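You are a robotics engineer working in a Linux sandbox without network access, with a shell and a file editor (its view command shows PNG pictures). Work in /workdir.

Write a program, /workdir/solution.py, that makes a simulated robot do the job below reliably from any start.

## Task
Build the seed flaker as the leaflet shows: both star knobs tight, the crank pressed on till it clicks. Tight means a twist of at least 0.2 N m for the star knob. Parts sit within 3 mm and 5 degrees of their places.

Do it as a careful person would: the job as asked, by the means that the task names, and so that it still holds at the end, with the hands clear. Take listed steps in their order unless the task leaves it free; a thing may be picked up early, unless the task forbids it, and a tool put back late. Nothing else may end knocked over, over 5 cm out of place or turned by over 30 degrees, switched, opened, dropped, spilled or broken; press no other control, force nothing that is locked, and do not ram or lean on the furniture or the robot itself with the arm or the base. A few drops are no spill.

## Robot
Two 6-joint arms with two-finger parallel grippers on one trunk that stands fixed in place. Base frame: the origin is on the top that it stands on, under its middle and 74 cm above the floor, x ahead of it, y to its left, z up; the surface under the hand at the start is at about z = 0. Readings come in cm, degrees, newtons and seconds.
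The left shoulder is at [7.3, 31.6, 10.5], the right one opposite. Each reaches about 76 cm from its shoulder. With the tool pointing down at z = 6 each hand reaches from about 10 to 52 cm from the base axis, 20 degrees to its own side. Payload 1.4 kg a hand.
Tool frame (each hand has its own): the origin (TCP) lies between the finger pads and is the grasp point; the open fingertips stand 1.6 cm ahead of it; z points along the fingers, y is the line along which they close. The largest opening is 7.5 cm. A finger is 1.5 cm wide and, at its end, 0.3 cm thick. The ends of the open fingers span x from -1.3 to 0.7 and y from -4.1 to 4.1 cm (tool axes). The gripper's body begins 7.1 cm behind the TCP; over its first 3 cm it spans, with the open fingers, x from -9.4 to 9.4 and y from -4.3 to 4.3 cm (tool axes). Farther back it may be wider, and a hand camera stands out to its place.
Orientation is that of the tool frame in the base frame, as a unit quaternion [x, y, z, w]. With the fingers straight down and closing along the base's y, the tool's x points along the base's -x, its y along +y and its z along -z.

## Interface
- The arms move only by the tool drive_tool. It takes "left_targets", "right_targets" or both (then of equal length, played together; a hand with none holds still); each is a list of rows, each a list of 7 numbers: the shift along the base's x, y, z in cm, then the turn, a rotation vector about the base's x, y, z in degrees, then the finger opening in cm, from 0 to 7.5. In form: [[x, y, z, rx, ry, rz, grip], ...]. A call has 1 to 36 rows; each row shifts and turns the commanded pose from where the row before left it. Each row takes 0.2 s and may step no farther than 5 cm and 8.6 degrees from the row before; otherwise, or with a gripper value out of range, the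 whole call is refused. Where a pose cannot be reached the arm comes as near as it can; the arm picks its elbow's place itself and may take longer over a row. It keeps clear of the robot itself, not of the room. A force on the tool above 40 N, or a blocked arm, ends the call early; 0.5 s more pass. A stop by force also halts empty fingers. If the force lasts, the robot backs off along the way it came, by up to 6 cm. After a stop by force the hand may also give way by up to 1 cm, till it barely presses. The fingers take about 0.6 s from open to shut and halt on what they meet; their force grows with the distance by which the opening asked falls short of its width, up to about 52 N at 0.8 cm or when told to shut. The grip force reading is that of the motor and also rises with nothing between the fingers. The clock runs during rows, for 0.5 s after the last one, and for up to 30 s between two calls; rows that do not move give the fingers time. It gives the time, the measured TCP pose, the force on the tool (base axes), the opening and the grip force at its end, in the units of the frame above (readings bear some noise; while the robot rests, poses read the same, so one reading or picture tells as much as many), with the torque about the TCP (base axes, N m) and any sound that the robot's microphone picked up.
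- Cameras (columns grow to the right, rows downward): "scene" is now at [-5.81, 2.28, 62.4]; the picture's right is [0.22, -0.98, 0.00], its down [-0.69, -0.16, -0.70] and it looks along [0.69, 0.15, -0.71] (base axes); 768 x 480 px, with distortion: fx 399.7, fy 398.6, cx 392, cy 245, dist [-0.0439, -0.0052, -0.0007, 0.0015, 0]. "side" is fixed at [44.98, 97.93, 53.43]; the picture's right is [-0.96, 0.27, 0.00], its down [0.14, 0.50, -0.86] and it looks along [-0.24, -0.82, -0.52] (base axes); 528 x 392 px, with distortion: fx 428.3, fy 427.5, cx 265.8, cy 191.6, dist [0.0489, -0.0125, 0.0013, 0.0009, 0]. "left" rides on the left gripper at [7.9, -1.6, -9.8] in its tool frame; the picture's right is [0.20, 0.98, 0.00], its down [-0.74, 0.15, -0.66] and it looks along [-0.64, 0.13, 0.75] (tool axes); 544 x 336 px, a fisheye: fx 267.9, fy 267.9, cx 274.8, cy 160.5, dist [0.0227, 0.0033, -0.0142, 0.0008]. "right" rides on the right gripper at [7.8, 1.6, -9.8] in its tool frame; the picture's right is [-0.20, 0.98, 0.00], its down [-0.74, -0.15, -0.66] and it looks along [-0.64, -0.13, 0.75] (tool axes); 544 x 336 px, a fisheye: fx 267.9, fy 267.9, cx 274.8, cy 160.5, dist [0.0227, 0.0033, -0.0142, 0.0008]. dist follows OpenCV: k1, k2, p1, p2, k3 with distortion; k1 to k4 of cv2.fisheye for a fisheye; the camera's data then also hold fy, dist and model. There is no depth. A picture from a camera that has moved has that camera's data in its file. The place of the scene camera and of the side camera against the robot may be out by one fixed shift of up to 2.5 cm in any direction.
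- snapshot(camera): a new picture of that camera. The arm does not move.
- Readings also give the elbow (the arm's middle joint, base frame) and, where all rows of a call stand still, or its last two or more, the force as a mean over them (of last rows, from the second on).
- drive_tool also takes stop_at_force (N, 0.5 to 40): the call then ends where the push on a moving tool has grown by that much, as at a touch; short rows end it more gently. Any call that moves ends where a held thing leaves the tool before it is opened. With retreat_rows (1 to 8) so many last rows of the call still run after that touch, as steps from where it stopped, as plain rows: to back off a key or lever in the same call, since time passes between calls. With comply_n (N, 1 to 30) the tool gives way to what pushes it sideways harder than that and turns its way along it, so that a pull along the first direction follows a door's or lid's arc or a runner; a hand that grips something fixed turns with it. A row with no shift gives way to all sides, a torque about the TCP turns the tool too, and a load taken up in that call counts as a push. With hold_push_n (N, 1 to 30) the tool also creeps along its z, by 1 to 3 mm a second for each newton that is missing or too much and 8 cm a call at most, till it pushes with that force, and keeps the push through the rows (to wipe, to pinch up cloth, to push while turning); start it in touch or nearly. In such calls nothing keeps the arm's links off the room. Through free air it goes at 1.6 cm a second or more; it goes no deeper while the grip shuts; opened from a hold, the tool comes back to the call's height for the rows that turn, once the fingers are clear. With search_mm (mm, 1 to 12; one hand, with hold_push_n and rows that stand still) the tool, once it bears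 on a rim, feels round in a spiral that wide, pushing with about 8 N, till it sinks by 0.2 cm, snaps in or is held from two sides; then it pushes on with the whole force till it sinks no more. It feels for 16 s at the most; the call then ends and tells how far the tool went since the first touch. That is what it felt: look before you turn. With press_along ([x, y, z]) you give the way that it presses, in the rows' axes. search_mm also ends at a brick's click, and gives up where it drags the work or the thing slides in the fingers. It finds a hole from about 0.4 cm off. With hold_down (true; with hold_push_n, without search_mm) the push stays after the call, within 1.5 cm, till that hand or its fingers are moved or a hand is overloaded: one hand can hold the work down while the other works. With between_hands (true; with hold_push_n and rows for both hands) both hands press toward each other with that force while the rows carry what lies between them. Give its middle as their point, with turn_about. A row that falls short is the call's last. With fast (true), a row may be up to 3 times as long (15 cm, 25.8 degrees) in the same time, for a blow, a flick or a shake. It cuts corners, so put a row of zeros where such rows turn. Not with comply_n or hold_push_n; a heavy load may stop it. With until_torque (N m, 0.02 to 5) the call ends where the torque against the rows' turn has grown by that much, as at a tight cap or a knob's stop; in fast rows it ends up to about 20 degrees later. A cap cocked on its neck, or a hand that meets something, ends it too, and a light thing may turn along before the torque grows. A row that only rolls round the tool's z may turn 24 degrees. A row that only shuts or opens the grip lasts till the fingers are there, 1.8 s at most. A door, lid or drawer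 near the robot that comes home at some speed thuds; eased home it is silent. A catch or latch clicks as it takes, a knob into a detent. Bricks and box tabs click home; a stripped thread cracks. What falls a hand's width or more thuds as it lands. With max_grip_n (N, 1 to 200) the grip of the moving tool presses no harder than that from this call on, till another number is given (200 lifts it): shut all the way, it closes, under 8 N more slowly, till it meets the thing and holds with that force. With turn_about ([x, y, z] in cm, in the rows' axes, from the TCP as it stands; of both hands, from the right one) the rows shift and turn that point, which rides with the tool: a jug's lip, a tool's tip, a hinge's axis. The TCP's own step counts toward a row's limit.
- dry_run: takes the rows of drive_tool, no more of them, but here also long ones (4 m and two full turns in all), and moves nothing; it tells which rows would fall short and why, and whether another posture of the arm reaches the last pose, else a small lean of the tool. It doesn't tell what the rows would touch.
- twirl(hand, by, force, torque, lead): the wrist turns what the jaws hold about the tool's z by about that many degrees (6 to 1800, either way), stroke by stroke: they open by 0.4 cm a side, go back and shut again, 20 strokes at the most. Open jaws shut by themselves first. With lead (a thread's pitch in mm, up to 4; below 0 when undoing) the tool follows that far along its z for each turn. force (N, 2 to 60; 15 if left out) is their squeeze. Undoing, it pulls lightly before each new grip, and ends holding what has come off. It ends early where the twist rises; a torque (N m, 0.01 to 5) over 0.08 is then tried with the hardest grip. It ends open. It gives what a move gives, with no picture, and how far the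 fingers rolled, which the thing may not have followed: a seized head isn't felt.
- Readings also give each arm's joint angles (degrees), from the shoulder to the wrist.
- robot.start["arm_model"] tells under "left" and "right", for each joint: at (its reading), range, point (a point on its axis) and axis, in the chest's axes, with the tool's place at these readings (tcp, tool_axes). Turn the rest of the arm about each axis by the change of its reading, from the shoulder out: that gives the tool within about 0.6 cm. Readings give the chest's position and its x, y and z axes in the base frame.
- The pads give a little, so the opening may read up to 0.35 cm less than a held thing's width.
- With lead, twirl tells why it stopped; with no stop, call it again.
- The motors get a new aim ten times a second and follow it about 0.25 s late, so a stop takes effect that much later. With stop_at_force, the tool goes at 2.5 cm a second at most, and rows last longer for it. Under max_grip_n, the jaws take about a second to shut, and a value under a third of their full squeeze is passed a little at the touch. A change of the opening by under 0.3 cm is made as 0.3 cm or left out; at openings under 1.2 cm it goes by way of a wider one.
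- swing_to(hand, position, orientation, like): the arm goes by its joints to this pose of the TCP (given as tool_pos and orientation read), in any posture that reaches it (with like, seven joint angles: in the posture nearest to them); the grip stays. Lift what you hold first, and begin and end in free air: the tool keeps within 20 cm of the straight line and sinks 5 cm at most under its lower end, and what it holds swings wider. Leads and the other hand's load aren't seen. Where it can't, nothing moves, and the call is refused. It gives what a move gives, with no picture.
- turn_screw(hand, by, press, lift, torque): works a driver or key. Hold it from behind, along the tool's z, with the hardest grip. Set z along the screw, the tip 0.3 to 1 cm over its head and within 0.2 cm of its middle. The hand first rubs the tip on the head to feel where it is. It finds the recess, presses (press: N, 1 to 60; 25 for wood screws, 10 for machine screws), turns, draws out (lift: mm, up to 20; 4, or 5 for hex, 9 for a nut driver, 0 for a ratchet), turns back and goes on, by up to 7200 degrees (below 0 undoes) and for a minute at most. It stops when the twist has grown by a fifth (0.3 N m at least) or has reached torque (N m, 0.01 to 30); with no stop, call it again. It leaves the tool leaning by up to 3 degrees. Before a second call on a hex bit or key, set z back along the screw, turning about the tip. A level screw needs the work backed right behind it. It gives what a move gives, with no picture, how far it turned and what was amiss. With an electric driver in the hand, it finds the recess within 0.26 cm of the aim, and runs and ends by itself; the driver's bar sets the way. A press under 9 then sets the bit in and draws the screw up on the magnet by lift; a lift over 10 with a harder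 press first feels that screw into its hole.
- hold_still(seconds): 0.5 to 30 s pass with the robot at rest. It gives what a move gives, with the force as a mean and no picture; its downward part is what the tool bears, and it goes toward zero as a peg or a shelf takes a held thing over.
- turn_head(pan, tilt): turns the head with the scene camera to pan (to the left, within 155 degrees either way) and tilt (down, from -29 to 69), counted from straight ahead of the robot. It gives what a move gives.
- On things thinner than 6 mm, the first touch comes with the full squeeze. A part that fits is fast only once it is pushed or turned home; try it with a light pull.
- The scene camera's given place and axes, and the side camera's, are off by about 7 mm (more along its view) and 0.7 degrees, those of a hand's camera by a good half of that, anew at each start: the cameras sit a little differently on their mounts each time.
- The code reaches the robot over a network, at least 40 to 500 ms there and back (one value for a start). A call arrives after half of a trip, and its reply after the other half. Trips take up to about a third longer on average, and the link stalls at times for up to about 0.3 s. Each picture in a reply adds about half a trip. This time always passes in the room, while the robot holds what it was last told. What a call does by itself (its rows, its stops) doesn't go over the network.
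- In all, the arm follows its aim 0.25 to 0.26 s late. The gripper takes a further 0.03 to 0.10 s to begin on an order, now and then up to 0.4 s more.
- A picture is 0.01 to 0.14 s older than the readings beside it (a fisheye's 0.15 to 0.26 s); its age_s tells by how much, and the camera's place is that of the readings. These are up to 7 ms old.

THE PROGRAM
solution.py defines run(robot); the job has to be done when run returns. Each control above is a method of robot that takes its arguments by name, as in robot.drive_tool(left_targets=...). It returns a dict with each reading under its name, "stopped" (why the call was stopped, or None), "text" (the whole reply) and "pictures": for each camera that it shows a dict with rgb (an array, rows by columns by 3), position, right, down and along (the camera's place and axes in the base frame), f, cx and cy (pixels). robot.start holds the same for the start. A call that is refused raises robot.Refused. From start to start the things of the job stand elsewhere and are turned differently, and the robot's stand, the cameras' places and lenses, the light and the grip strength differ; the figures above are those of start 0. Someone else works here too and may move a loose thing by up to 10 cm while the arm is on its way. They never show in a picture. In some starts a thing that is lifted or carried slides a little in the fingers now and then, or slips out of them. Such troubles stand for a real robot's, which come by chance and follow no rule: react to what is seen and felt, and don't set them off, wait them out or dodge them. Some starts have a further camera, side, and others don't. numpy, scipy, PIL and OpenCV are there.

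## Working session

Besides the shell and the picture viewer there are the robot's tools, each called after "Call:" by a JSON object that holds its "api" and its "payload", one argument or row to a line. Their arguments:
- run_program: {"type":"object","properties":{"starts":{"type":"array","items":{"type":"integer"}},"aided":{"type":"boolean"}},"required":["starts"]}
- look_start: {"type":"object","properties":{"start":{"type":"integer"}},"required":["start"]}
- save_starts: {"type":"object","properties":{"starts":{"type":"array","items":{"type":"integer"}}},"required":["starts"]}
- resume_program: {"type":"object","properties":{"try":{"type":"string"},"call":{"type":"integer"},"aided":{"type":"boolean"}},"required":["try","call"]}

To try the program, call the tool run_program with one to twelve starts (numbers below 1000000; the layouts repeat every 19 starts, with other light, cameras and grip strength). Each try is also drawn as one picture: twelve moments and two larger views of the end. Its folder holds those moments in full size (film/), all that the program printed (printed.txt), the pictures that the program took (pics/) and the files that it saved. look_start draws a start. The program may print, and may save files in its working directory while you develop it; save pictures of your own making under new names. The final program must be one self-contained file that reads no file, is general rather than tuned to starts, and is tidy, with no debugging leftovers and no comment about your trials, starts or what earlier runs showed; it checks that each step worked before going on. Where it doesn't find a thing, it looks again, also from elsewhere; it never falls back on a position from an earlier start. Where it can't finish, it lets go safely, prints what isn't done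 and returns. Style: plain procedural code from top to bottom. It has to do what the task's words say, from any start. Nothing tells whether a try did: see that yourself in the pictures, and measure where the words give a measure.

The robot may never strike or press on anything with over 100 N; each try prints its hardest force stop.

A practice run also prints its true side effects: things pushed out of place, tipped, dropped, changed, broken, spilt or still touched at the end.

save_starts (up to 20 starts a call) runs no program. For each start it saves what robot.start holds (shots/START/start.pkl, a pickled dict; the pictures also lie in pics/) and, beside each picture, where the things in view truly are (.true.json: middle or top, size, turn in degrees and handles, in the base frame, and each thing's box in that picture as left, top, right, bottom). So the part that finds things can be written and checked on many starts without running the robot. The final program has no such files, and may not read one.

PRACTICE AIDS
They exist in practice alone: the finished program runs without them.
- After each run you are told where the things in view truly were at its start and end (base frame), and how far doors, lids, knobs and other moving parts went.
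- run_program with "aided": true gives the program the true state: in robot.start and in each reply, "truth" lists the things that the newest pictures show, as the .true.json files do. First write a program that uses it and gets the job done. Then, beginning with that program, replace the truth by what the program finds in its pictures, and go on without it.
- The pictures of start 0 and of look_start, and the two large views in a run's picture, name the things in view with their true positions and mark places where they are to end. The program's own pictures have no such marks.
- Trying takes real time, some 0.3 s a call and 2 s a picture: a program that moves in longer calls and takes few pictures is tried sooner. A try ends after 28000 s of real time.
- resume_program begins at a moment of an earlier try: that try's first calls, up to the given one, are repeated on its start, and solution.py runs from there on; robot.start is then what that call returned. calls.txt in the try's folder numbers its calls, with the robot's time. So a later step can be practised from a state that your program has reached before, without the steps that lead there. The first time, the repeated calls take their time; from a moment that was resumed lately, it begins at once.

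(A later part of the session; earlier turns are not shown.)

```bash
cd /workdir; cat src/70_places.py
```

```text
# ----------------------------------------------------------------------------- grasps and places

def pinches(point, azimuth, width, spare, tilts, best=20, cost=0):
    """Grasps from above whose pads meet at point; spare is how much wider the fingers open for them."""
    return [SimpleNamespace(T=tool_at(point, azimuth + turn, tilt) @ at(z=-1), width=width, spare=spare,
                            cost=cost + abs(tilt - best) / 10, final=True) for turn, tilt in product((0, 180), tilts)]


def all_round(grasps, turns):
    return [SimpleNamespace(**{**vars(grasp), "T": at(yaw=turn) @ grasp.T}) for grasp, turn in product(grasps, turns)]


CLOCK = range(0, 360, 30)
STROKE, THREAD, TIGHT = 110, 0.1, 0.34
GRASPS = {"foot": pinches((0, 0, 2.05), 90, 6.48, 1.0, (10, 20), 10),
          "side": [grasp for y in (0, -3, 3) for grasp in pinches((0, y, 9.6), 90, 1.4, 2.2, (0, 10, 20, 30), 10, 2 * abs(y))],
          "long": pinches((0, 0, 0.2), 0, 3.18, 1.6, (10, 20, 30)),
          "short": pinches((0, 0, 0.2), 0, 3.18, 1.6, (10, 20, 30)),
          "block": pinches((0, 0, 2.35), 90, 2.06, 1.6, (0, 10, 20, 30), 10),
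          "panel": [grasp for x in (0, -1.2, 1.2) for grasp in pinches((x, 0, 4.7), 0, 0.4, 2.2, (10, 20, 30, 40), 20, 5 * abs(x))],
          "top": all_round(pinches((3.3, 0, 0.7), 90, 3.8, 1.2, (10, 20, 30))
                           + pinches((0, 3.1, 0.7), 0, 3.4, 1.2, (10, 20, 30)), (0, 180)),
          "knob": all_round(pinches((0, 0, 1.0), 0, 2.55, 2.0, (10, 16), 10), CLOCK[:6]),
          "crank": pinches((1.8, 2.8, 0.3), 90, 0.49, 1.6, (0, 15, 30))
          + pinches((1.8, 2.8, -0.3), 90, 0.49, 1.6, (150, 165, 180), 160),
          "drawer": [grasp for x in (-1.6, 1.6) for grasp in pinches((x, -0.1, 2.9), 0, 1.0, 2.0, (0, 15, 30), 10)],
          "hopper": all_round(pinches((0, 3.4, 6.3), 0, 0.3, 2.2, (10, 20, 30, 40)), CLOCK),
          "lid": all_round(pinches((0, 0, 2.4), 0, 2.02, 2.2, (10, 20, 30, 40)), CLOCK[:6])}


CLASPS = {"side": [((0, s * 3.5, 9.3), ALONG_Y, 2.59, 0.6) for s in (-1, 1)] + [((0, s * 3.6, 3), ALONG_X, 1.4, 2) for s in (-1, 1)],
          "block": [((0, 0, 0.45), ALONG_X, 1.38, 1.8), ((0, 0, 0.45), ALONG_Y, 0.98, 1.8), ((0, 0, 2.25), ALONG_X, 2.06, 1.6),
                    ((0, 0, 2.25), ALONG_Y, 1.57, 1.6), ((0, 0, 1.5), at(), 3, 1.6)],
          "panel": [((x, y, 3), at(), 6, 1.4) for x, y in product((-2.7, 2.7), (-0.4, -0.22, 0.22, 0.4))],
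          "knob": [((0, 0, 0.85), at(yaw=turn) @ ALONG_X, 2.55, 2) for turn in CLOCK[:6]],
          "crank": [((1.8, 4.0, 0), at(), 1.8, 1.8)] + [(point, axis, 2.1, 1.8) for point, axis
                                                        in product(((4.0, 5.47, 0), (0.7, 0, 0)), (at(), ALONG_Y))],
          "drawer": [((0, 5, 1.7), ALONG_X, 6.4, 1.1), ((0, -1.7, 2.02), at(), 1.25, 1.8)]
          + [((s * 2.5, 5, 1.69), at(), 3.37, 1.8) for s in (-1, 1)],
          "hopper": [((0, 0, 1.7), at(yaw=turn) @ ALONG_X, 4.05, 1.8) for turn in CLOCK[:6]],
          "lid": [((0, 0, -0.1), at(yaw=turn) @ ALONG_X, 6.05, 1.4) for turn in CLOCK[:6]]}


@cache
def rescues(kind):
    """Grasps for a part that has fallen over, from all round the lines in CLASPS: (point, z along it, width, spare)."""
    grasps = [SimpleNamespace(T=at(*point) @ axis @ turned(z=angle) @ turned(x=flip) @ at(z=-1), width=width, spare=spare, cost=0, final=False)
              for (point, axis, width, spare), angle, flip in product(CLASPS.get(kind, []), range(0, 360, 10), (90, -90))]
    return [grasp for grasp in grasps
            if all(gap(*body, SHAPES[kind], at()) > 0.18 for body in gripper_bodies(grasp.T, grasp.width + 0.7))]


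def place(seats, holders, feelers, entry, slack=0.04, hover=0.25, way=UP, spare=1.0, short=0.0, bite=0.3):
    """Where a part belongs.

    seats: its equally good poses in the foot's frame. holders: the parts that take it.
    feelers: its points that have to go in first, and slack: how far aside they may be.
    It comes in against way, goes in from entry on, waits hover before that and is let go short of its seat,
    by opening the fingers by spare.
    """
    return SimpleNamespace(seats=seats, holders=holders, feelers=np.array(feelers, float), entry=entry, slack=slack,
                           hover=hover, way=np.array(way, float), spare=spare, short=short, bite=bite)


def turns_of(seat, turns=(0, 180)):
    return [seat @ at(yaw=turn) for turn in turns]


def places_of_parts():
    sides, axle, middle = ["side 1", "side 2"], [(-SIDE_X, 0, 0), (SIDE_X, 0, 0)], [(0, 0, 0)]
    rear = [seat for lean in (0, 15) for seat in turns_of(at(0, NOTCH_Y, AXLE_HEIGHT) @ turned(x=lean))]
    front = [at(0, -NOTCH_Y, AXLE_HEIGHT) @ turned(x=lean) for lean in (25, 32)]
    places = {"short roller": place(rear, sides, axle, 3.92, 0.07, 1.4),
              "long roller": place(front, sides, axle, 3.92, 0.07, 1.4, spare=0.45, short=0.75),
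              "top": place(turns_of(at(z=SIDE_TOP)), sides, axle, STUD_TIP - SIDE_TOP, 0.06, spare=0.8),
              "crank": place([at(6.5, -NOTCH_Y, AXLE_HEIGHT) @ turned(x=-turn) for turn in CLOCK],
                             ["long roller"], middle, 1.5, way=(1, 0, 0), spare=0.6),
              "drawer": place([at(0, -4.8, FOOT_TOP)], sides, corners((-3.2, 3.2), [9.58], [0]), 9.58, 0.07, 0.4,
                              (0, -1, 0), 0.8, 4.4),
              "hopper": place(turns_of(at(z=PLATE_TOP - 0.8), CLOCK), ["top"], middle, 0.8, 0.08),
              "lid": place(turns_of(at(z=PLATE_TOP + 5.51), CLOCK), ["hopper"], middle, 0.69, 0.08)}
    for i, s in ((1, -1), (2, 1)):
        side = f"side {i}"
        places[side] = place([at(s * SIDE_X, 0, SLOT_FLOOR, 90 + 90 * s)], ["foot"],
                             corners((-0.7, 0.7), (-4.8, 4.8), [0]), FOOT_TOP - SLOT_FLOOR)
        places[f"panel {i}"] = place(turns_of(at(0, -s * GROOVE_Y, 6.5)), sides, corners((-3.7, 3.7), [0], [0]), 6.0)
        places[f"knob {i}"] = place(turns_of(at(s * SIDE_X, 0, PLATE_TOP), CLOCK), [side], middle, STUD_TIP - PLATE_TOP, bite=-0.3)
        for j, y in ((i, NOTCH_Y), (i + 2, -NOTCH_Y)):
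            places[f"block {j}"] = place(turns_of(at(s * SIDE_X, y, SIDE_TOP - 3)), [side],
                                         corners((-0.7, 0.7), (-0.5, 0.5), [0]), 3.0, spare=0.8)
    return places


PLACES = places_of_parts()


def seat_pose(name, seat):
    """Where that seat truly is, by the poses of the parts that make it up."""
    holders, points = PLACES[name].holders, apply(seat, PLACES[name].feelers)
    nearest = [min(holders, key=lambda holder: norm(WORLD.seats[holder][:3, 3] - point)) for point in points]
    mates = np.array([apply(relative(holder, "foot") @ inv(WORLD.seats[holder]), point)
                      for holder, point in zip(nearest, points)])
    arms = (points - points.mean(0)) * (1, 1, 0)
    yaw = np.cross(arms, mates - points)[:, 2].sum() / ((arms ** 2).sum() + 1e-6) / RAD
    return pose("foot") @ at(*mates.mean(0), yaw) @ frame(-points.mean(0)) @ seat


def outward(name, distance):
    """The shift that draws a part so far out of its seat."""
    return frame(pose("foot")[:3, :3] @ PLACES[name].way * distance)


def retreat(tool, distance):
    """The shift that draws open fingers off a part, as steeply upward as they allow."""
    way = UP - tool[2, 1] * tool[:3, 1]
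    return frame(way / norm(way) * distance) if tool[2, 2] < -0.5 else frame(-tool[:3, 2] * distance)


def ease(hand, tools):
    """How comfortable the least comfortable of these tool poses is for the arm; below zero if it won't do."""
    worst = 9
    for tool in tools:
        q = motors_for(hand, tool)
        if joint_margin(hand, q) < 3:
            return -1
        worst = min(worst, min(joint_margin(hand, q), 15) / 5 + min(q[2], 60) / 20 - norm(tool[:2, 3] - WORLD.arms[hand].points[0, :2]) / 15 + 5)
    return worst


def has_room(hand, tool, around, width, least):
    """Whether the hand, opened that wide, is clear at that pose; its tips may touch the floor."""
    room = clearances(hand, motors_for(hand, tool), around, width)
    return room[0] > -0.15 and room[1:].min() > least


def carries(name, start, goals, hands=HANDS, grasps=None):
    """The ways, best first, in which a hand can take a part from start, or from mid-air, to one of the goals.

    A goal is the poses that the part goes through there, the one where it is let go first.
    """
    options, spare = [], PLACES[name].spare
    for hand, grasp in product(hands, GRASPS[kind_of(name)] if grasps is None else grasps):
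        taking = 1
        if start is not None:
            tool = start @ grasp.T
            taking = ease(hand, [tool, at(z=5) @ tool]) * (1 - tool[2, 2]) / 2 if tool[2, 2] < -0.55 else -1
        for i, goal in enumerate(goals if taking > 0 else ()):
            tools = [T @ grasp.T for T in goal]
            putting = ease(hand, tools + [retreat(tools[0], 3) @ tools[0]]) if tools[0][2, 2] < 0.1 else -1
            if putting > 0:
                options.append((grasp.cost - 0.5 * taking - putting, hand, grasp, i))
    arounds, clear = {hand: surroundings(hand, [name], []) for hand in hands}, {}
    for _, hand, grasp, i in sorted(options, key=lambda option: option[0]):
        if (hand, id(grasp)) not in clear:
            clear[hand, id(grasp)] = start is None or has_room(hand, start @ grasp.T, arounds[hand], grasp.width + grasp.spare, 0.15)
        if clear[hand, id(grasp)] and all(has_room(hand, T @ grasp.T, arounds[hand], grasp.width + min(spare, grasp.spare), -0.06)
                                          for T in goals[i]):
            yield hand, grasp, i


def hands_gap(held, grasp):
    """How far two hands stay apart while one takes a part over from the other."""
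    return min(gap(*a, *b) for spare in (0, 1) for a, b in product(
        gripper_bodies(held.T, held.width + (1 - spare) * min(held.spare, 1)), gripper_bodies(grasp.T, grasp.width + spare * grasp.spare)))


def meeting_pose(name, giver, held, grasp):
    """A pose in mid-air at which both hands can hold the part with these grasps, or None."""
    taker, options = other(giver), []
    for _ in range(3000):
        T = frame(WORLD.dice.uniform((18, -12, 16), (38, 10, 30)), WORLD.dice.normal(0, 120, 3))
        tools = [T @ held.T, T @ grasp.T]
        if (tools[0][1, 2] < tools[1][1, 2]) == (giver == "left") and max(tool[2, 2] for tool in tools) < 0.3:
            options.append((min(ease(hand, [tool, tool @ at(z=-4.5)]) for hand, tool in zip((giver, taker), tools)), T))
    around = surroundings(giver, other_at=[])
    for comfort, T in sorted(options, key=lambda option: -option[0])[:25]:
        q = motors_for(giver, T @ held.T)
        if (comfort > 0 and clearance(giver, q, around, held.width, (shape_of(name), inv(held.T))) > 3
                and np.delete(clearances(taker, motors_for(taker, T @ grasp.T), surroundings(taker, [name], [q])), [-3, -2, -1]).min() > 2):
            return T
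    return None


def pass_for(name, giver, held, goals, known):
    """A grasp with which the other hand can take the part over and bring it to a goal, and where; or None."""
    if giver not in known:
        known[giver] = list({id(grasp): grasp for _, grasp, _ in carries(name, None, goals, [other(giver)])}.values())
    if (giver, id(held)) not in known:
        ranked = sorted(((hands_gap(held, grasp), rank, grasp) for rank, grasp in enumerate(known[giver])),
                        key=lambda option: 0.02 * option[1] - min(option[0], 0.7))
        ways = ((grasp, meeting_pose(name, giver, held, grasp)) for room, _, grasp in ranked[:4] if room > 0.3)
        known[giver, id(held)] = next((way for way in ways if way[1] is not None), None)
    return known[giver, id(held)]


def lifts(name, start, goals, known):
    """The hands and grasps to take a part from start so that it gets to a goal, if need be by way of the other hand."""
    for hand, grasp, _ in carries(name, start, goals):
        yield hand, grasp
    for hand, grasp, _ in carries(name, start, [[start]], grasps=rescues(kind_of(name))) if start[2, 2] < 0.9 else ():
        if pass_for(name, hand, grasp, goals, known):
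            yield hand, grasp


def seat_goals(name):
    spot = PLACES[name]
    goals = [[outward(name, out) @ seat_pose(name, seat) for out in (spot.short, spot.entry + 1.5)]
             for seat in spot.seats]
    return [goal + [goal[0] @ at(yaw=-STROKE)] for goal in goals] if kind_of(name) == "knob" else goals
```

```bash
cd /workdir; cat src/80_handling.py
```

```text
# ---------------------------------------------------------------------------------------- handling

def glance(hand, names):
    picture = take(hand)
    track_fingers(picture)
    return track_all(picture, names)


def is_held(hand):
    """Whether the part is still between the fingers; if it has slid there, its new pose is taken in."""
    arm = WORLD.arms[hand]
    if abs(arm.width - arm.grasp.width) > max(0.6, 0.3 * arm.grasp.width) or arm.width < 0.05:
        return False
    picture = take(hand)
    for _ in range(3):
        loosen(arm.holds, *slip_of(arm.holds))
        if track(picture, arm.holds):
            return True
    return arm.width > 0.25


def move_to(hand, tool):
    """Settles the tool at a pose, by a planned way unless it is close by."""
    goal = reach(hand, tool)
    if sweep(hand, WORLD.arms[hand].q, goal) < 2.5:
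        settle(hand, goal)
    else:
        travel(hand, goal, exact=True)


def go_straight(hand, tool, step=0.8, **options):
    """Moves the tool along a line and eases it in; tells why it stopped, or None."""
    path = [WORLD.arms[hand].q] + straight(hand, pose(hand), tool, step)
    return play(hand, path[1:-1] + [path[-1] + (path[-2] - path[-1]) * share for share in (0.5, 0.2, 0.06, 0, 0)], **options)


def pick(hand, name, grasp):
    """Closes the hand on a part that lies on the top or is held out by the other hand."""
    arm, tool, passed = WORLD.arms[hand], pose(name) @ grasp.T, WORLD.arms[other(hand)].holds == name
    arm.grip = min(7.5, grasp.width + grasp.spare + 1.5 * (not passed))
    height = apply(pose(name), shape_of(name)["points"])[:, 2].max() - tool[2, 3] + 2.8
    before = frame(-4 * tool[:3, 2]) if passed else retreat(tool, height)
    for _ in range(4):
        move_to(hand, before @ pose(name) @ grasp.T)
        seen = [glance(camera, [name])[name] for camera in (HANDS if passed else [hand])]
        if not any(seen) and not passed:
            WORLD.found.discard(name)
            raise Trouble(f"the {name} isn't where it was")
        error = twist_of(inv(before @ pose(name) @ grasp.T) @ pose(hand))
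        log("over", name, error)
        if norm(error / (0.4, 0.2, 0.4, 3, 3, 2)) < (0.6 if passed or grasp.spare < 1 else 1):
            break
    arm.grip = min(7.5, grasp.width + grasp.spare)
    must(go_straight(hand, pose(name) @ grasp.T), f"reaching for the {name}")
    error = twist_of(inv(pose(name) @ grasp.T) @ pose(hand))
    width = set_grip(hand, 0)
    log("at", name, error, width)
    if not grasp.width - 0.6 < width < grasp.width + 0.4:
        raise Trouble(f"the fingers didn't close well on the {name}")
    pads = pose(hand) @ at(z=1)
    hand_over(name, hand)
    loosen(name, (0.1, 0.3, 0.1, 2, 1.5, 2.5), pads)
    across = adjoint(inv(grasp.T @ at(z=1)))
    learn(name, hand, inv(grasp.T), across.T @ np.diag([0, 150, 0, 2, 0, 2.0]) @ across)
    arm.holds, arm.grasp = name, grasp


def lift(hand, name, grasp):
    pick(hand, name, grasp)
    must(shift(hand, 3.2 * UP), f"lifting the {name}")


def pass_on(giver, name, grasp, meeting):
    """Holds the part out, and lets the other hand take it over."""
    arm = WORLD.arms[giver]
    park(other(giver))
    travel(giver, reach(giver, meeting @ arm.grasp.T))
    if not is_held(giver):
        raise Trouble(f"the {name} has slipped out")
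    pick(other(giver), name, grasp)
    arm.holds, arm.lag = None, TRAILING
    set_grip(giver, arm.width + min(arm.grasp.spare, 1) + 0.15)
    must(shift(giver, -4.5 * pose(giver)[:3, 2], 0.7), f"leaving the {name}")
    park(giver)
    if not is_held(other(giver)):
        raise Trouble(f"the {name} has slipped out")


def let_go(hand, name, parent, spare):
    arm = WORLD.arms[hand]
    set_grip(hand, arm.width + spare + 0.15)
    hand_over(name, parent)
    arm.holds, arm.lag = None, TRAILING
    loosen(name, (0.08, 0.08, 0.1, 1, 1, 1))
    path = straight(hand, pose(hand), retreat(pose(hand), 3.2) @ pose(hand), 0.7)
    must(play(hand, path), f"leaving the {name}")


def set_down(hand, name, spot):
    """Stands the part on the top at that pose."""
    move_to(hand, at(z=1.5) @ spot @ inv(relative(name, hand)))
    glance(hand, [name])
    move_to(hand, at(z=0.8) @ spot @ inv(relative(name, hand)))
    must(go_straight(hand, at(z=-0.4) @ spot @ inv(relative(name, hand))), f"setting down the {name}")
    log("set down", name, twist_of(inv(spot) @ pose(name)))
    rest = laid_flat(pose(name), spot)
    let_go(hand, name, None, min(1.5, WORLD.arms[hand].grasp.spare))
    set_resting(name, rest, RESTING + SLIDING * 0.25)


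def free_spots(name, rest):
    """Groups of poses in which the part could rest so on the top or in a tray, those between the arms first."""
    shape, others = shape_of(name), [(shape_of(part), pose(part)) for part in WORLD.found - {name}]
    taken = np.array([rack[:2] for rack in WORLD.racks] + [(0, 0)] + [arm.points[0, :2] for arm in WORLD.arms.values()])
    room = np.r_[[4.5] * len(WORLD.racks), 8, 10, 10]

    def is_free(spot):
        points = apply(spot, shape["points"])
        floors = floor_under(points[:, None] + corners((-1, 1), (-1, 1), [0]))
        return (np.ptp(floors) == 0 and (norm(points[:, None, :2] - taken, axis=2) > room).all()
                and all(gap(shape, spot, *part) > 2.5 for part in others))

    for point in sorted(corners(np.arange(12, 44, 2.5), np.arange(-30, 50, 2.5), [0]), key=lambda point: norm(point[:2] - (22, 0))):
        spots = list(filter(is_free, (at(*point[:2], floor_under(point[None])[0], yaw) @ rest for yaw in range(0, 360, 45))))
        if spots:
            yield spots


def put_aside(hand):
    """Sets what the hand holds down on a free spot."""
    name, grasp = WORLD.arms[hand].holds, WORLD.arms[hand].grasp
    for rest in shape_of(name)["rests"]:
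        for spots in islice(free_spots(name, rest), 40):
            for _, _, i in carries(name, None, [[spot, at(z=3) @ spot] for spot in spots], [hand], [grasp]):
                return set_down(hand, name, spots[i])
    raise Trouble(f"there is no spot for the {name}")


def take_up(name, goals, known):
    """Lifts the part or one of its like; where no hand can do so usefully, moves it to a better spot."""
    if name not in WORLD.found:
        look_for(name)
    twins = [part for part in sorted(WORLD.found - set(WORLD.seats)) if kind_of(part) == kind_of(name)]
    for twin in sorted(twins, key=lambda part: norm(middle_of(part) - middle_of("foot")) - 99 * pose(part)[2, 2]):
        WORLD.nodes[name], WORLD.nodes[twin] = WORLD.nodes[twin], WORLD.nodes[name]
        for hand, grasp in lifts(name, pose(name), goals, known):
            return lift(hand, name, grasp)
        WORLD.nodes[name], WORLD.nodes[twin] = WORLD.nodes[twin], WORLD.nodes[name]
    rest = max(shape_of(name)["rests"], key=lambda rest: rest[2, :3] @ pose(name)[2, :3])
    for grasps in (GRASPS[kind_of(name)], rescues(kind_of(name))):
        grasps = list({id(grasp): grasp for _, grasp, _ in carries(name, pose(name), [[pose(name)]], grasps=grasps)}.values())
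        for spots in islice(free_spots(name, rest), 16 * bool(grasps)):
            for hand, grasp, i in carries(name, pose(name), [[spot, at(z=3) @ spot] for spot in spots], grasps=grasps):
                if (name, spots[i].tobytes()) not in known:
                    known[name, spots[i].tobytes()] = any(lifts(name, spots[i], goals, known))
                if known[name, spots[i].tobytes()]:
                    lift(hand, name, grasp)
                    return set_down(hand, name, spots[i])
    WORLD.found.discard(name)
    raise Trouble(f"no hand can bring the {name} to its place")


def fetch(name):
    """Gets the part into a hand that can bring it to a seat; gives that hand and the seat."""
    goals, known = seat_goals(name), {}
    for _ in range(8):
        hand = next((hand for hand in HANDS if WORLD.arms[hand].holds == name), None)
        if hand is None:
            take_up(name, goals, known)
            continue
        grasp = WORLD.arms[hand].grasp
        for _, _, i in carries(name, None, goals, [hand], [grasp] * grasp.final):
            return hand, PLACES[name].seats[i]
        way = not grasp.final and pass_for(name, hand, grasp, goals, known)
        if way:
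            pass_on(hand, name, *way)
        else:
            put_aside(hand)
    raise Trouble(f"no hand can bring the {name} to its place")


def watch(hand, name, seat, aside):
    """Moves the other hand to where its camera sees the held part and its place."""
    spot, observer = PLACES[name], other(hand)
    hold, shape = inv(relative(name, hand)), shape_of(name)
    stages = [motors_for(hand, outward(name, out) @ seat_pose(name, seat) @ hold) for out in (spot.short, spot.entry + 1.5)]
    mouth = apply(outward(name, spot.entry) @ seat_pose(name, seat), spot.feelers)
    groups = []
    for part in [name] + spot.holders:
        points = apply(pose(part), outline(shape_of(part), 30 * UP)[:, :3])
        groups.append(points[np.argsort(norm(points[:, None] - mouth, axis=2).min(1))[:80:2]])
    _, bodies, balls = robot_screens(observer)
    covers = bodies + part_screens(), balls
    around = surroundings(observer, other_at=[WORLD.arms[hand].q] + [q for q in stages if q is not None])
    q = viewpoint(observer, groups, around, aside, (22, 37), covers, 200)
    if q is None:
        q = viewpoint(observer, groups, around, aside, (15, 46), covers, 500)
    if q is not None and norm(q - WORLD.arms[observer].q) > 1:
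        WORLD.arms[observer].grip = 7.5
        travel(observer, q)
    aside.append(pose(observer + " eye")[:3, 3])


def site_parts(name):
    return {"foot", *PLACES[name].holders, name} | ({"side 1", "side 2", "top"} & set(WORLD.seats))


def entry_stroke(hand, name, seat):
    """The motor angles at which the held part just meets its place, and their change per cm of going in.

    Downward, the shoulder or the elbow does it alone, so that the other joints stay as they are.
    """
    spot, hold = PLACES[name], inv(relative(name, hand))
    target = outward(name, spot.entry) @ seat_pose(name, seat)
    q = reach(hand, target @ hold)
    if not spot.way[2]:
        return q, q - reach(hand, outward(name, 1) @ target @ hold)
    _, points, axes = chain(WORLD.arms[hand], q + WORLD.arms[hand].errors[:6])
    speeds = np.cross(axes, apply(target, spot.feelers.mean(0)) - points)[:4] * RAD
    inward = speeds @ outward(name, -1)[:3, 3]
    joint = np.argmax(np.abs(inward) / norm(speeds, axis=1) + 0.1 * np.abs(inward))
    return q, np.eye(6)[joint] / inward[joint]


def offsets(hand, name, seat, q):
    """How far the feelers would be out of the seat at these motor angles, and how far aside."""
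    spot, back = PLACES[name], inv(pose("foot"))
    errors = (apply(back @ true_tool(hand, q) @ relative(name, hand), spot.feelers)
              - apply(back @ seat_pose(name, seat), spot.feelers))
    out = errors @ spot.way
    return out.mean(), errors - out[:, None] * spot.way


def line_up(hand, name, seat):
    """Settles just before the place until one stroke would take the part in; gives that stroke.

    The joints that pitch and those that swing settle anew only while their share of the error is too large.
    """
    spot, arm, moving = PLACES[name], WORLD.arms[hand], np.ones(6)
    for attempt in range(9):
        q, stroke = entry_stroke(hand, name, seat)
        settle(hand, q - stroke * spot.hover, moving=moving, back=BACK_OFF if spot.way[2] else -stroke - np.sign(stroke))
        if attempt == 0:
            for camera in HANDS:
                log(glance(camera, site_parts(name)))
            q, stroke = entry_stroke(hand, name, seat)
        out = offsets(hand, name, seat, arm.q)[0] - spot.entry
        entry = arm.q + stroke * out
        errors = [np.abs(offsets(hand, name, seat, np.where(group, entry, q))[1]).max() for group in (1, PITCH, 1 - PITCH)]
        log("line", name, "%.2f" % out, offsets(hand, name, seat, entry)[1].mean(0) * 10, np.multiply(errors, 10), moving)
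        limit = spot.slack * (0.9 + 0.08 * attempt)
        if errors[0] < limit or out > spot.hover + 0.9:
            break
        bad = np.array(errors[1:]) >= min(0.75 * limit, max(errors[1:]))
        moving = np.where(PITCH, bad[0] or out < 0.08, bad[1]) | (not spot.way[2])
    return stroke * (out + 0.7) * (errors[0] < 0.25)


def come_near(hand, name, seat):
    """Settles in free air before the place; a part that goes in level comes level, and a little high."""
    if PLACES[name].way[2]:
        return move_to(hand, outward(name, PLACES[name].entry + 1.5) @ seat_pose(name, seat) @ inv(relative(name, hand)))
    q, stroke = entry_stroke(hand, name, at(z=1.3) @ seat)
    travel(hand, q - stroke * 3.2)
    settle(hand, q - stroke, back=-stroke - np.sign(stroke))


def enter(hand, name, seat):
    """Brings the held part to its place and starts it in."""
    spot, arm = PLACES[name], WORLD.arms[hand]
    come_near(hand, name, seat)
    seen = glance(hand, site_parts(name))
    if not seen[name] and not is_held(hand):
        raise Trouble(f"the {name} has slipped out")
    if seen["foot"] is False and not any(seen[part] for part in set(WORLD.seats) & set(seen)):
        WORLD.found.discard("foot")
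        raise Trouble("the foot isn't where it was")
    lag = arm.lag
    aside = [] if spot.way[2] else [pose(hand + " eye")[:3, 3], (outward(name, 30) @ seat_pose(name, seat))[:3, 3]]
    first, second = 0.11 * np.eye(3)[spot.way == 0]
    for attempt, nudge in enumerate((0 * first, 0 * first, first, -first, second, -second, 2 * first, -2 * first)):
        watch(hand, name, seat, aside)
        log(glance(other(hand), site_parts(name)))
        if attempt == 0:
            watch(hand, name, seat, aside)
        stroke = line_up(hand, name, frame(nudge) @ seat)
        start = arm.planned.copy()
        must(play(hand, [start + stroke * share for share in (0.2, 0.4, 0.6, 0.8, 1, 1)]), f"putting in the {name}")
        out, across = offsets(hand, name, seat, arm.q)
        log("entered", name, "%.2f" % (spot.entry - out), across.mean(0) * 10, np.sqrt(np.diag(doubt(name, spot.holders[0]))) * 10)
        if stroke.any() and spot.entry - out > spot.bite:
            return
        log(glance(other(hand), site_parts(name)))
        arm.lag = lag
        must(shift(hand, outward(name, 1.2)[:3, 3]), f"drawing back the {name}")
        loosen(name, (0.04, 0.04, 0.04, 0.5, 0.5, 0.5))
    raise Trouble(f"the {name} doesn't go in")


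def push_home(hand, name, seat):
    """Pushes a part that was let go along its way in, with shut fingers."""
    hold = WORLD.arms[hand].grasp.T
    tips = at(z=shape_of(name)["points"][:, 2].max() - (hold @ at(z=1.55))[2, 3]) @ hold
    if name == "drawer":
        tips = at(0, -2.5, 1.3) @ turned(x=20) @ frame(turn=hold[:3, :3]) @ at(z=-1.55)
    set_grip(hand, 0)
    move_to(hand, outward(name, 2) @ pose(name) @ tips)
    must(go_straight(hand, outward(name, -0.8) @ seat_pose(name, seat) @ tips, 0.35), f"pushing in the {name}")
    log("pushed", twist_of(inv(seat_pose(name, seat) @ tips) @ pose(hand)))
    must(shift(hand, outward(name, 3)[:3, 3] + UP), f"leaving the {name}")


def stands_out(hand, name, seat):
    """How far a part that was let go in its seat is seen to stand out of it."""
    set_node(name, "foot", inv(pose("foot")) @ seat_pose(name, seat), (0.05, 0.05, 0.05, 0.3, 0.3, 0.5))
    loosen("foot", SLIDING * 0.03)
    seen = [glance(camera, site_parts(name))[name] for camera in HANDS]
    places = [pose(camera + " eye")[:3, 3] for camera in HANDS]
    while not any(seen) and len(seen) < 4:
        picture = go_and_look(hand, [apply(pose(name), shape_of(name)["edges"][::3, :3])], places, (16, 28))
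        seen.append(picture and track_all(picture, site_parts(name))[name])
        places.append(pose(hand + " eye")[:3, 3])
    log("seated", name, seen, twist_of(inv(seat_pose(name, seat)) @ pose(name)), twist_of(inv(seat) @ relative(name, "foot")))
    if False in seen and not any(seen):
        WORLD.found.discard(name)
        raise Trouble(f"the {name} has left its place")
    return (pose(name) - seat_pose(name, seat))[:3, 3] @ outward(name, 1)[:3, 3]


def check_seat(hand, name, seat):
    """Makes sure that a part sits home."""
    for attempt in range(3):
        if attempt:
            push_home(hand, name, seat)
        if stands_out(hand, name, seat) < 0.22 + 0.04 * attempt:
            WORLD.seats[name] = seat
            return
    raise Trouble(f"the {name} doesn't sit right")


def put(hand, name, seat):
    """Puts the held part into its seat and lets go."""
    spot, arm = PLACES[name], WORLD.arms[hand]
    enter(hand, name, seat)
    for beyond in (0.4, 1.0):
        goal = outward(name, spot.short or -beyond) @ seat_pose(name, seat) @ inv(relative(name, hand))
        must(go_straight(hand, goal, 0.5), f"putting in the {name}")
        if offsets(hand, name, seat, arm.q)[0] > 1.6 * spot.short + 0.2:
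            loosen(name, (0.1, 0.1, 0.2, 1, 1, 1))
            for camera in HANDS:
                glance(camera, site_parts(name))
        out, across = offsets(hand, name, seat, arm.q)
        log("home", name, "%.2f" % out, across.mean(0) * 10)
        if out < 1.6 * spot.short + 0.2:
            let_go(hand, name, "foot", spot.spare)
            return check_seat(hand, name, seat)
    raise Trouble(f"the {name} sticks on its way in")
```

```bash
cd /workdir; cat src/85_foot.py src/86_knob.py src/87_crank.py src/90_job.py
```

```text
# ---------------------------------------------------------------------------- the steps of their own

def site_pose():
    """Where the foot is to stand: near the right tray, and well within the reach of the left arm."""
    base = WORLD.arms["left"].points[0] * (1, 1, 0)
    for margin, angle in product((3, 2.5, 2, 1), range(-40, 20)):
        site = at(*(base + 28 * heading(angle)), angle - 54)
        if not floor_under(apply(site, corners(*(np.linspace(-h - margin, h + margin, 8) for h in (7.5, 6)), [0]))).any():
            return site
    raise Trouble("there is no room between the trays")


def slides(site):
    """The ways in which the left hand can slide the foot towards the site, by way of the middle of the gap."""
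    now = at(*pose("foot")[:2, 3], 0, yaw_of(pose("foot")))
    lane = corners([site[0, 3]], np.arange(-10, 60.0), [0])
    left, right = WORLD.trays
    lane = lane[(floor_under(lane) == 0) & (lane[:, 1] < left.T[1, 3]) & (lane[:, 1] > right.T[1, 3])].mean(0)
    miss, around = wrapped(yaw_of(site) - yaw_of(now)), surroundings("left", ["foot"], [])
    for short in range(0, 180, 30):
        for turn, grasp in product((miss, miss - 360 * np.sign(miss)), GRASPS["foot"]):
            turn -= np.sign(turn) * short
            stops = [at(*lane, yaw_of(now) + turn * share) for share in np.linspace(0, 1, 5)] if abs(turn) > 15 else []
            stops = [now] + stops + ([] if short else [site])
            qs = [motors_for("left", stop @ grasp.T) for stop in stops]
            if (all(joint_margin("left", q) > 8 and clearance("left", q, around, 7.5) > 0.8 for q in qs)
                    and np.abs(np.diff(qs, axis=0)).max() < 100):
                yield grasp, stops[1:]


def slide_foot():
    """The foot is too heavy to carry: the fingers hold it by its slots, take off some weight and slide it."""
    site = site_pose()
    for _ in range(4):
        if "foot" not in WORLD.found:
            look_for("foot")
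        if norm(twist_of(inv(site) @ pose("foot")) / (2.5, 2.5, 9, 9, 9, 8)) < 1:
            WORLD.seats["foot"] = at()
            return
        grasp, stops = next(slides(site), (None, None))
        if grasp is None:
            break
        pick("left", "foot", grasp)
        tools = [at(z=0.3) @ stop @ inv(relative("foot", "left")) for stop in [pose("foot")] + stops]
        for A, B in zip(tools, tools[1:]):
            way = (B - A)[:3, 3]
            must(play("left", straight("left", A, B, 1.2), way / max(norm(way), 3) * 6), "sliding the foot")
        for force in np.arange(8, 22, 2.5):
            log("slid", twist_of(inv(stops[-1]) @ pose("foot")))
            miss = (stops[-1] - pose("foot"))[:3, 3] * (1, 1, 0)
            if norm(miss) < 1.4:
                break
            must(play("left", [reach("left", tools[-1])] * 3, miss / norm(miss) * force), "sliding the foot")
        for _ in range(2):
            must(play("left", [WORLD.arms["left"].q] * 2), "sliding the foot")
        let_go("left", "foot", None, 1.0)
        set_node("foot", None, at(*pose("foot")[:2, 3], 0, yaw_of(pose("foot"))), RESTING + SLIDING * 0.3)
        log(glance("left", ["foot"]))
    raise Trouble("the foot can't be brought into reach")
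def swivel(hand, axis, hold, start, end, **options):
    """Turns the tool about the z of axis, from one angle to another; hold is the tool's pose at zero."""
    path = [motors_for(hand, axis @ at(yaw=angle) @ hold) for angle in np.linspace(start, end, int(abs(end - start) / 7) + 2)]
    if min(joint_margin(hand, q) for q in path) < -3:
        raise Trouble(f"the {hand} arm can't turn that far")
    return play(hand, path + path[-1:], **options)


def holds_fast(hand, pull):
    """Whether the held part stays behind when the tool is told to draw back by so much."""
    arm = WORLD.arms[hand]
    q, before = arm.q, pose(hand)[:3, 3]
    must(shift(hand, pull, 0.3), "trying a part")
    share = (pose(hand)[:3, 3] - before) @ pull / (pull @ pull)
    log("pull", share)
    if share < 0.45:
        must(play(hand, [q, q]), "trying a part")
    return share < 0.45


def start_thread(hand, name, seat):
    """Sets the held knob on its stud and turns it under a light push until the thread has caught."""
    caught = False
    for _ in range(7):
        if not caught:
            enter(hand, name, seat)
            axis, hold = seat_pose(name, seat) @ at(z=0.25), inv(relative(name, hand))
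        cocked = swivel(hand, axis, hold, 0, -STROKE, until_torque=0.35)
        if cocked:
            must(swivel(hand, axis, hold, yaw_of(inv(axis) @ pose(hand) @ inv(hold)), 10), "turning back")
        caught = holds_fast(hand, 0.8 * UP)
        if caught and not cocked:
            return
    raise Trouble(f"the {name} doesn't go on its stud")


def screw_on(hand, name, seat):
    """Runs the held knob down its stud, stroke by stroke, and tightens it to well over the twist asked for."""
    hold, height, idle = WORLD.arms[hand].grasp.T, 0.58, [0.05]
    if WORLD.arms[hand].holds:
        start_thread(hand, name, seat)
        hand_over(name, "foot")
        WORLD.arms[hand].holds, WORLD.arms[hand].lag, WORLD.threaded[name] = None, TRAILING, (hand, seat)
    else:
        WORLD.arms[hand].grip, height = 3.6, 0.3
        move_to(hand, at(z=3.5) @ seat_pose(name, seat) @ hold)
        glance(hand, site_parts(name))
        must(go_straight(hand, at(z=height) @ seat_pose(name, seat) @ hold), f"reaching for the {name}")
    for stroke in range(36):
        set_grip(hand, 3.6)
        axis = seat_pose(name, seat)
        must(swivel(hand, axis @ at(z=height), hold, yaw_of(inv(axis) @ pose(hand) @ inv(hold)), 0), "turning back")
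        if stroke < 2 or stroke % 5 == 0:
            set_node(name, "foot", seat @ at(z=height), (0.1, 0.1, 0.12, 1, 1, 0))
            if not glance(hand, site_parts(name))[name]:
                loosen(name, *slip_of(name))
                if not glance(other(hand), site_parts(name))[name] and not glance(hand, [name])[name]:
                    del WORLD.threaded[name]
                    WORLD.found.discard(name)
                    raise Trouble(f"the {name} has left its stud")
            axis = seat_pose(name, seat)
            height = max(0, (inv(axis) @ pose(name))[2, 3])
        if abs(set_grip(hand, 0) - 2.55) > 0.35:
            raise Trouble(f"the fingers didn't close well on the {name}")
        stopped = swivel(hand, axis @ at(z=height - 0.05), hold, 0, -STROKE, until_torque=0.25)
        height, twists = max(0, height - THREAD * STROKE / 360), [0]
        idle += [] if stopped else [WORLD.reply[hand + "_wrist_torque"][2]]
        log("stroke", stroke, "%.2f" % height, WORLD.reply[hand + "_wrist_torque"], stopped)
        angle = yaw_of(inv(axis) @ pose(hand) @ inv(hold))
        while stopped and angle > -STROKE:
            step = 1.5 if twists[-1] > 0.12 else 4
            must(swivel(hand, axis @ at(z=height), hold, angle, angle - step), f"tightening the {name}")
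            angle -= step
            twists.append(WORLD.reply[hand + "_wrist_torque"][2] - np.median(idle))
            log("twist", "%.0f %.2f" % (angle, twists[-1]))
            if min(twists[-2:]) > TIGHT:
                let_go(hand, name, "foot", PLACES[name].spare)
                return check_seat(hand, name, seat)
    raise Trouble(f"the {name} doesn't get tight")
def press(hand, name, seat, force):
    """Aims the soft arm so that the held part presses along its way in with that force."""
    arm = WORLD.arms[hand]
    T = outward(name, offsets(hand, name, seat, arm.q)[0] - 0.2 * np.sign(force)) @ seat_pose(name, seat)
    held = relative(name, hand)
    must(play(hand, [reach(hand, T @ inv(held))] * 4, outward(name, -force)[:3, 3], held[:3, 3]), f"pressing on the {name}")
    log("push", force, "%.2f" % offsets(hand, name, seat, arm.q)[0], offsets(hand, name, seat, arm.q)[1])
    return any(sound in str(WORLD.reply.get("heard")) for sound in ("snap", "click"))


def press_on(hand, name, seat):
    """Slides the held crank on to its shaft and presses ever harder until it clicks."""
    for _ in range(3):
        enter(hand, name, seat)
        clicked = any(press(hand, name, seat, force) for force in (0, 1, 2, 3, 5, 8, 11, 13, 15, 17, 19, 21, 23, 25))
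        for force in (8, 2, 0, -2, 0):
            press(hand, name, seat, force)
        if clicked and offsets(hand, name, seat, WORLD.arms[hand].q)[0] < 0.7:
            break
        must(shift(hand, outward(name, 3)[:3, 3], 0.5), f"drawing off the {name}")
    else:
        raise Trouble(f"the {name} doesn't click")
    let_go(hand, name, "foot", PLACES[name].spare)
    WORLD.robot.hold_still(seconds=3)
    picture, merits = take(hand), {}
    for turn in range(0, 360, 15):
        set_node(name, "foot", seat @ turned(x=turn), (0.1, 0.1, 0.1, 7, 1, 1))
        merits[turn] = evidence(picture, name)[0]
    log({k: round(v, 1) for k, v in merits.items()})
    WORLD.seats[name] = seat @ turned(x=max(merits, key=merits.get))
    set_node(name, "foot", WORLD.seats[name], (0.1, 0.1, 0.1, 7, 1, 1))


def slide_in(hand, name, seat):
    """Starts the drawer in, then pushes it home by its knob with shut fingers."""
    spot = PLACES[name]
    enter(hand, name, at(z=0.2) @ seat)
    goal = outward(name, spot.short) @ seat_pose(name, at(z=0.1) @ seat) @ inv(relative(name, hand))
    must(go_straight(hand, goal, 0.5), f"putting in the {name}")
    log("home", name, offsets(hand, name, seat, WORLD.arms[hand].q))
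    let_go(hand, name, "foot", spot.spare)
    log(glance(hand, site_parts(name)))
    push_home(hand, name, seat)
    check_seat(hand, name, seat)
# ----------------------------------------------------------------------------------------- the job

ORDER = ("side 1", "side 2", "short roller", "long roller", "block 1", "block 2", "block 3", "block 4",
         "panel 1", "panel 2", "top", "knob 1", "knob 2", "crank", "drawer", "hopper", "lid")


def fit(name):
    if "foot" not in WORLD.found:
        look_for("foot")
    hand, seat = WORLD.threaded.get(name) or fetch(name)
    WORLD.arms[hand].seat = seat
    {"knob": screw_on, "crank": press_on, "drawer": slide_in}.get(kind_of(name), put)(hand, name, seat)


def recover():
    """Draws the hands clear after a mishap, and finds out whether they still hold their parts."""
    WORLD.unknown.pop("search", None)
    for hand in sorted(HANDS, key=lambda hand: bool(WORLD.arms[hand].holds)):
        arm = WORLD.arms[hand]
        name, away = arm.holds, -3.5 * pose(hand)[:3, 2] if WORLD.arms[other(hand)].holds else 3 * UP
        if name == "foot":
            let_go(hand, name, None, 1.0)
        elif name and not is_held(hand):
            hand_over(name, None)
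            WORLD.found.discard(name)
            arm.holds, arm.lag = None, TRAILING
        elif name:
            out, across = offsets(hand, name, arm.seat, arm.q)
            if np.abs(across).max() < 1 and out < PLACES[name].entry + 1:
                away = outward(name, PLACES[name].entry + 1.5 - out)[:3, 3]
        if arm.holds is None and arm.grip == 0:
            set_grip(hand, arm.width + 1.2)
        if clearance(hand, arm.q, surroundings(hand), load=load_of(hand)) < 1:
            shift(hand, away, 0.6)
    for hand in HANDS:
        if WORLD.arms[hand].holds is None:
            park(hand)


def persist(step, *arguments, tries=6):
    """Does a step, and tries it again after a mishap."""
    for attempt in range(tries):
        try:
            if attempt:
                recover()
            return step(*arguments)
        except (Trouble, WORLD.robot.Refused) as trouble:
            log("TROUBLE", trouble)
            if attempt == tries - 1:
                raise Trouble(trouble) from None


def clear_away():
    for hand in HANDS:
        if WORLD.arms[hand].holds:
            put_aside(hand)
    for hand in HANDS:
        park(hand)


def run(robot):
    begin(robot)
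    try:
        persist(survey, tries=3)
        persist(slide_foot)
        for name in ORDER:
            persist(fit, name)
    except Trouble as trouble:
        print(f"Gave up: {trouble}. Not fitted: {', '.join(name for name in ORDER if name not in WORLD.seats)}.")
    try:
        persist(clear_away, tries=3)
    except Trouble as trouble:
        print(f"The hands are not clear: {trouble}.")
```

```bash
cd /workdir; cat lg; W=200 ./lg 038_start11 113 162 | cut -c1-220
```

```text
#!/bin/bash
# usage: lg run [from] [to]
d=$(ls -d /workdir/runs/$1* | awk '{print length, $0}' | sort -n | head -1 | cut -d' ' -f2)
awk -v a=${2:-0} -v b=${3:-99999} '$1>=a && $1<=b' $d/log.txt | sed "s/drive_tool {'\(.\)[a-z]*_targets': /\1/;s/np.True_/Y/g;s/np.False_/N/g" | grep -v "^[0-9]* {" | awk '/^[0-9]+     /{printf " |%s", substr($0,index($0,$2));next}{printf "\n%s",$0}END{print ""}' | sed 's/  */ /g' | cut -c1-${W:-260}

113 l1} t=358 ([43.25, 25.26, 25.95], [-0.7, 1.1, -1.2], 0.0) 
113 TROUBLE an arm was stopped while on its way: dropped on purpose
113 CHECK t113
114 l1} t=359 ([43.26, 25.28, 25.96], [-0.4, 0.6, -2.2], 1.19) 
115 l36} t=368 ([-9.82, 69.18, 18.67], [2.5, -4.3, -2.9], 1.19) 
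116 l4} t=370 ([-10.36, 69.01, 18.69], [1.7, -1.8, -0.3], 1.19) 
117 r7} t=372 ([27.17, -38.7, 19.88], [0.7, -1.9, 0.5], 7.51) 
118 l28} t=379 ([28.58, 35.64, 20.9], [1.3, 0.9, 1.1], 7.51) 
119 pic left |foot q0.73 c0.87 s1 a12 |side 1 q0.80 c0.83 s2 a49 |long roller q0.95 c0.89 s3 a22 |panel 1 q0.66 c0.96 s3 a9 |panel 1 wide q0.72 c0.96 s0 a9 |panel 2 q0.66 c0.65 s0 a7 |panel 2 wide q0.
119 look for side 2 [44.22 25.9 0. ] 0 0
120 l31} t=387 ([44.0, 5.43, 16.06], [-1.8, -0.2, 1.9], 7.51) 
121 pic left |foot q0.80 c0.79 s1 a27 |side 1 q0.85 c0.93 s1 a57 |top q0.62 c0.06 s0 a6 BAD |top wide q0.63 c0.20 s0 a6 BAD |side 2 q0.63 c0.98 s2 a53 |side 2 wide q0.86 c0.97 s12 a56 |side 2 q0.81 c0
121 look for side 2 [44.22 25.9 0. ] 1.0277275254922589 [ 45.02 35.45 2.24 74.13 -75.6 64.48]
122 l11} t=396 ([42.78, 18.75, 16.25], [3.2, 0.0, 1.0], 7.51) 
123 pic left |foot q0.76 c0.72 s3 a22 |side 1 q0.83 c0.92 s4 a77 |block 1 q0.69 c0.54 s0 a13 |block 1 wide q0.70 c0.61 s0 a13 
124 l17} t=402 ([35.3, 13.76, 10.03], [0.2, 1.0, 1.3], 7.51) 
125 pic left |foot q0.81 c0.94 s1 a18 |side 1 q0.71 c0.93 s3 a61 |side 1 wide q0.72 c0.93 s2 a60 |block 1 q0.72 c0.60 s0 a7 |block 3 q0.37 c0.30 s4 a6 BAD |side 2 q0.63 c0.98 s2 a54 |side 2 wide q0.85
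125 look for side 2 [44.62 28.69 0. ] 1.689511616647974 [ 45.04 35.44 2.24 74.15 -75.42 64.3 ]
126 l36} t=416 ([41.26, 25.48, 6.45], [-1.1, -0.9, -0.2], 4.69) 
127 l6} t=418 ([41.51, 25.75, 5.6], [0.5, -0.4, 1.7], 4.69) 
128 pic left |side 2 q0.87 c0.98 s1 a60 
128 over side 2 [ 0.08 0.15 0.17 -0.42 0.18 -0.33]
129 l9} t=421 ([41.43, 25.59, 5.77], [0.1, -0.2, 0.9], 4.69) 
130 pic left |side 2 q0.86 c0.98 s2 a59 
130 over side 2 [-0.12 0.09 0.1 0.12 -0.04 -0.1 ]
131 l9} t=424 ([41.47, 25.78, 1.92], [0.7, -0.5, 1.1], 3.2) 
132 l1} t=426 ([41.49, 25.77, 1.88], [2.3, -1.1, 3.6], 2.55) 
132 at side 2 [ 0.09 0.12 -0.01 0.3 -0.17 -0.2 ] 2.55
133 l5} t=428 ([41.19, 25.79, 4.6], [-0.3, -0.9, -3.2], 2.55) 
134 r5} t=430 ([27.08, -38.59, 19.87], [0.7, -0.6, -0.4], 7.51) 
135 l25} t=436 ([26.55, -3.64, 21.64], [0.8, -2.6, -1.0], 2.55) 
136 pic left |side 2 q0.89 c0.43 s0 a44 
137 r33} t=444 ([27.67, -7.84, 23.88], [-1.2, -0.4, 0.6], 3.6) 
138 pic left |side 2 q0.87 c0.46 s1 a44 
139 pic right |side 2 q0.74 c0.87 s2 a34 
139 over side 2 [ 0.12 0.07 -0.04 0.11 -0.03 0.61]
140 r10} t=448 ([29.4, -4.67, 23.36], [-3.0, -8.2, -0.1], 3.6) 
141 r1} t=449 ([29.24, -4.36, 23.51], [-2.4, -6.4, -0.2], 1.36) 
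141 at side 2 [ 0.51 0.1 -2.37 6.3 -1.46 1.16] 1.36
142 l1} t=450 ([27.11, -2.72, 21.57], [1.3, 0.2, -0.1], 3.26) 
143 l8} t=453 ([24.06, 0.23, 22.07], [1.7, -1.8, 1.0], 3.26) 
144 l36} t=461 ([36.54, 55.41, 24.26], [-1.7, -1.3, -1.8], 3.26) 
145 l18} t=466 ([-10.03, 69.13, 17.45], [1.3, -3.3, -1.2], 3.26) 
146 pic right |side 2 q0.76 c0.63 s1 a37 
146 TROUBLE the right arm can't reach
146 CHECK t146
147 pic right |side 2 q0.76 c0.64 s0 a36 
148 l5} t=469 ([-10.06, 69.08, 17.3], [0.7, -2.0, -1.4], 3.26) 
148 TROUBLE the right arm can't reach
148 CHECK t148
149 pic right |side 2 q0.77 c0.64 s0 a36 
150 l5} t=472 ([-10.06, 69.03, 17.36], [1.4, -1.9, -2.3], 3.26) 
150 TROUBLE the right arm can't reach
150 CHECK t150
151 pic right |side 2 q0.77 c0.65 s0 a36 
152 l5} t=474 ([-10.07, 68.98, 17.41], [1.2, -3.6, -2.4], 3.26) 
152 TROUBLE the right arm can't reach
152 CHECK t152
153 pic right |side 2 q0.77 c0.64 s0 a36 
154 l5} t=476 ([-10.08, 69.01, 17.45], [2.4, -2.9, -1.7], 3.26) 
154 TROUBLE the right arm can't reach
155 r27} t=483 ([19.31, -2.35, 13.94], [-1.0, 0.4, 0.5], 1.36) 
156 pic right |side 2 q0.69 c0.87 s2 a36 |side 2 wide q0.77 c0.85 s3 a36 
157 r9} t=486 ([19.15, -2.52, 13.23], [-0.5, 0.3, -0.3], 1.36) 
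158 r6} t=488 ([19.32, -2.27, 12.54], [-1.1, 0.2, 1.5], 1.36) 
158 set down side 2 [-0.12 -0.48 0.14 -0.93 0.2 0.2 ]
159 r1} t=490 ([19.34, -2.23, 12.41], [-1.1, 0.9, 2.6], 3.06) 
160 r5} t=491 ([18.96, -2.15, 15.25], [-1.0, -2.4, -1.7], 3.06) 
161 l5} t=493 ([-10.12, 68.93, 17.57], [2.6, -3.7, -1.6], 3.26) 
162 r25} t=499 ([27.18, -38.47, 19.86], [1.7, -0.4, 1.8], 3.06) 
162 CHECK clear_away
162 TIME wall 537 robot 322 cpu 121
```

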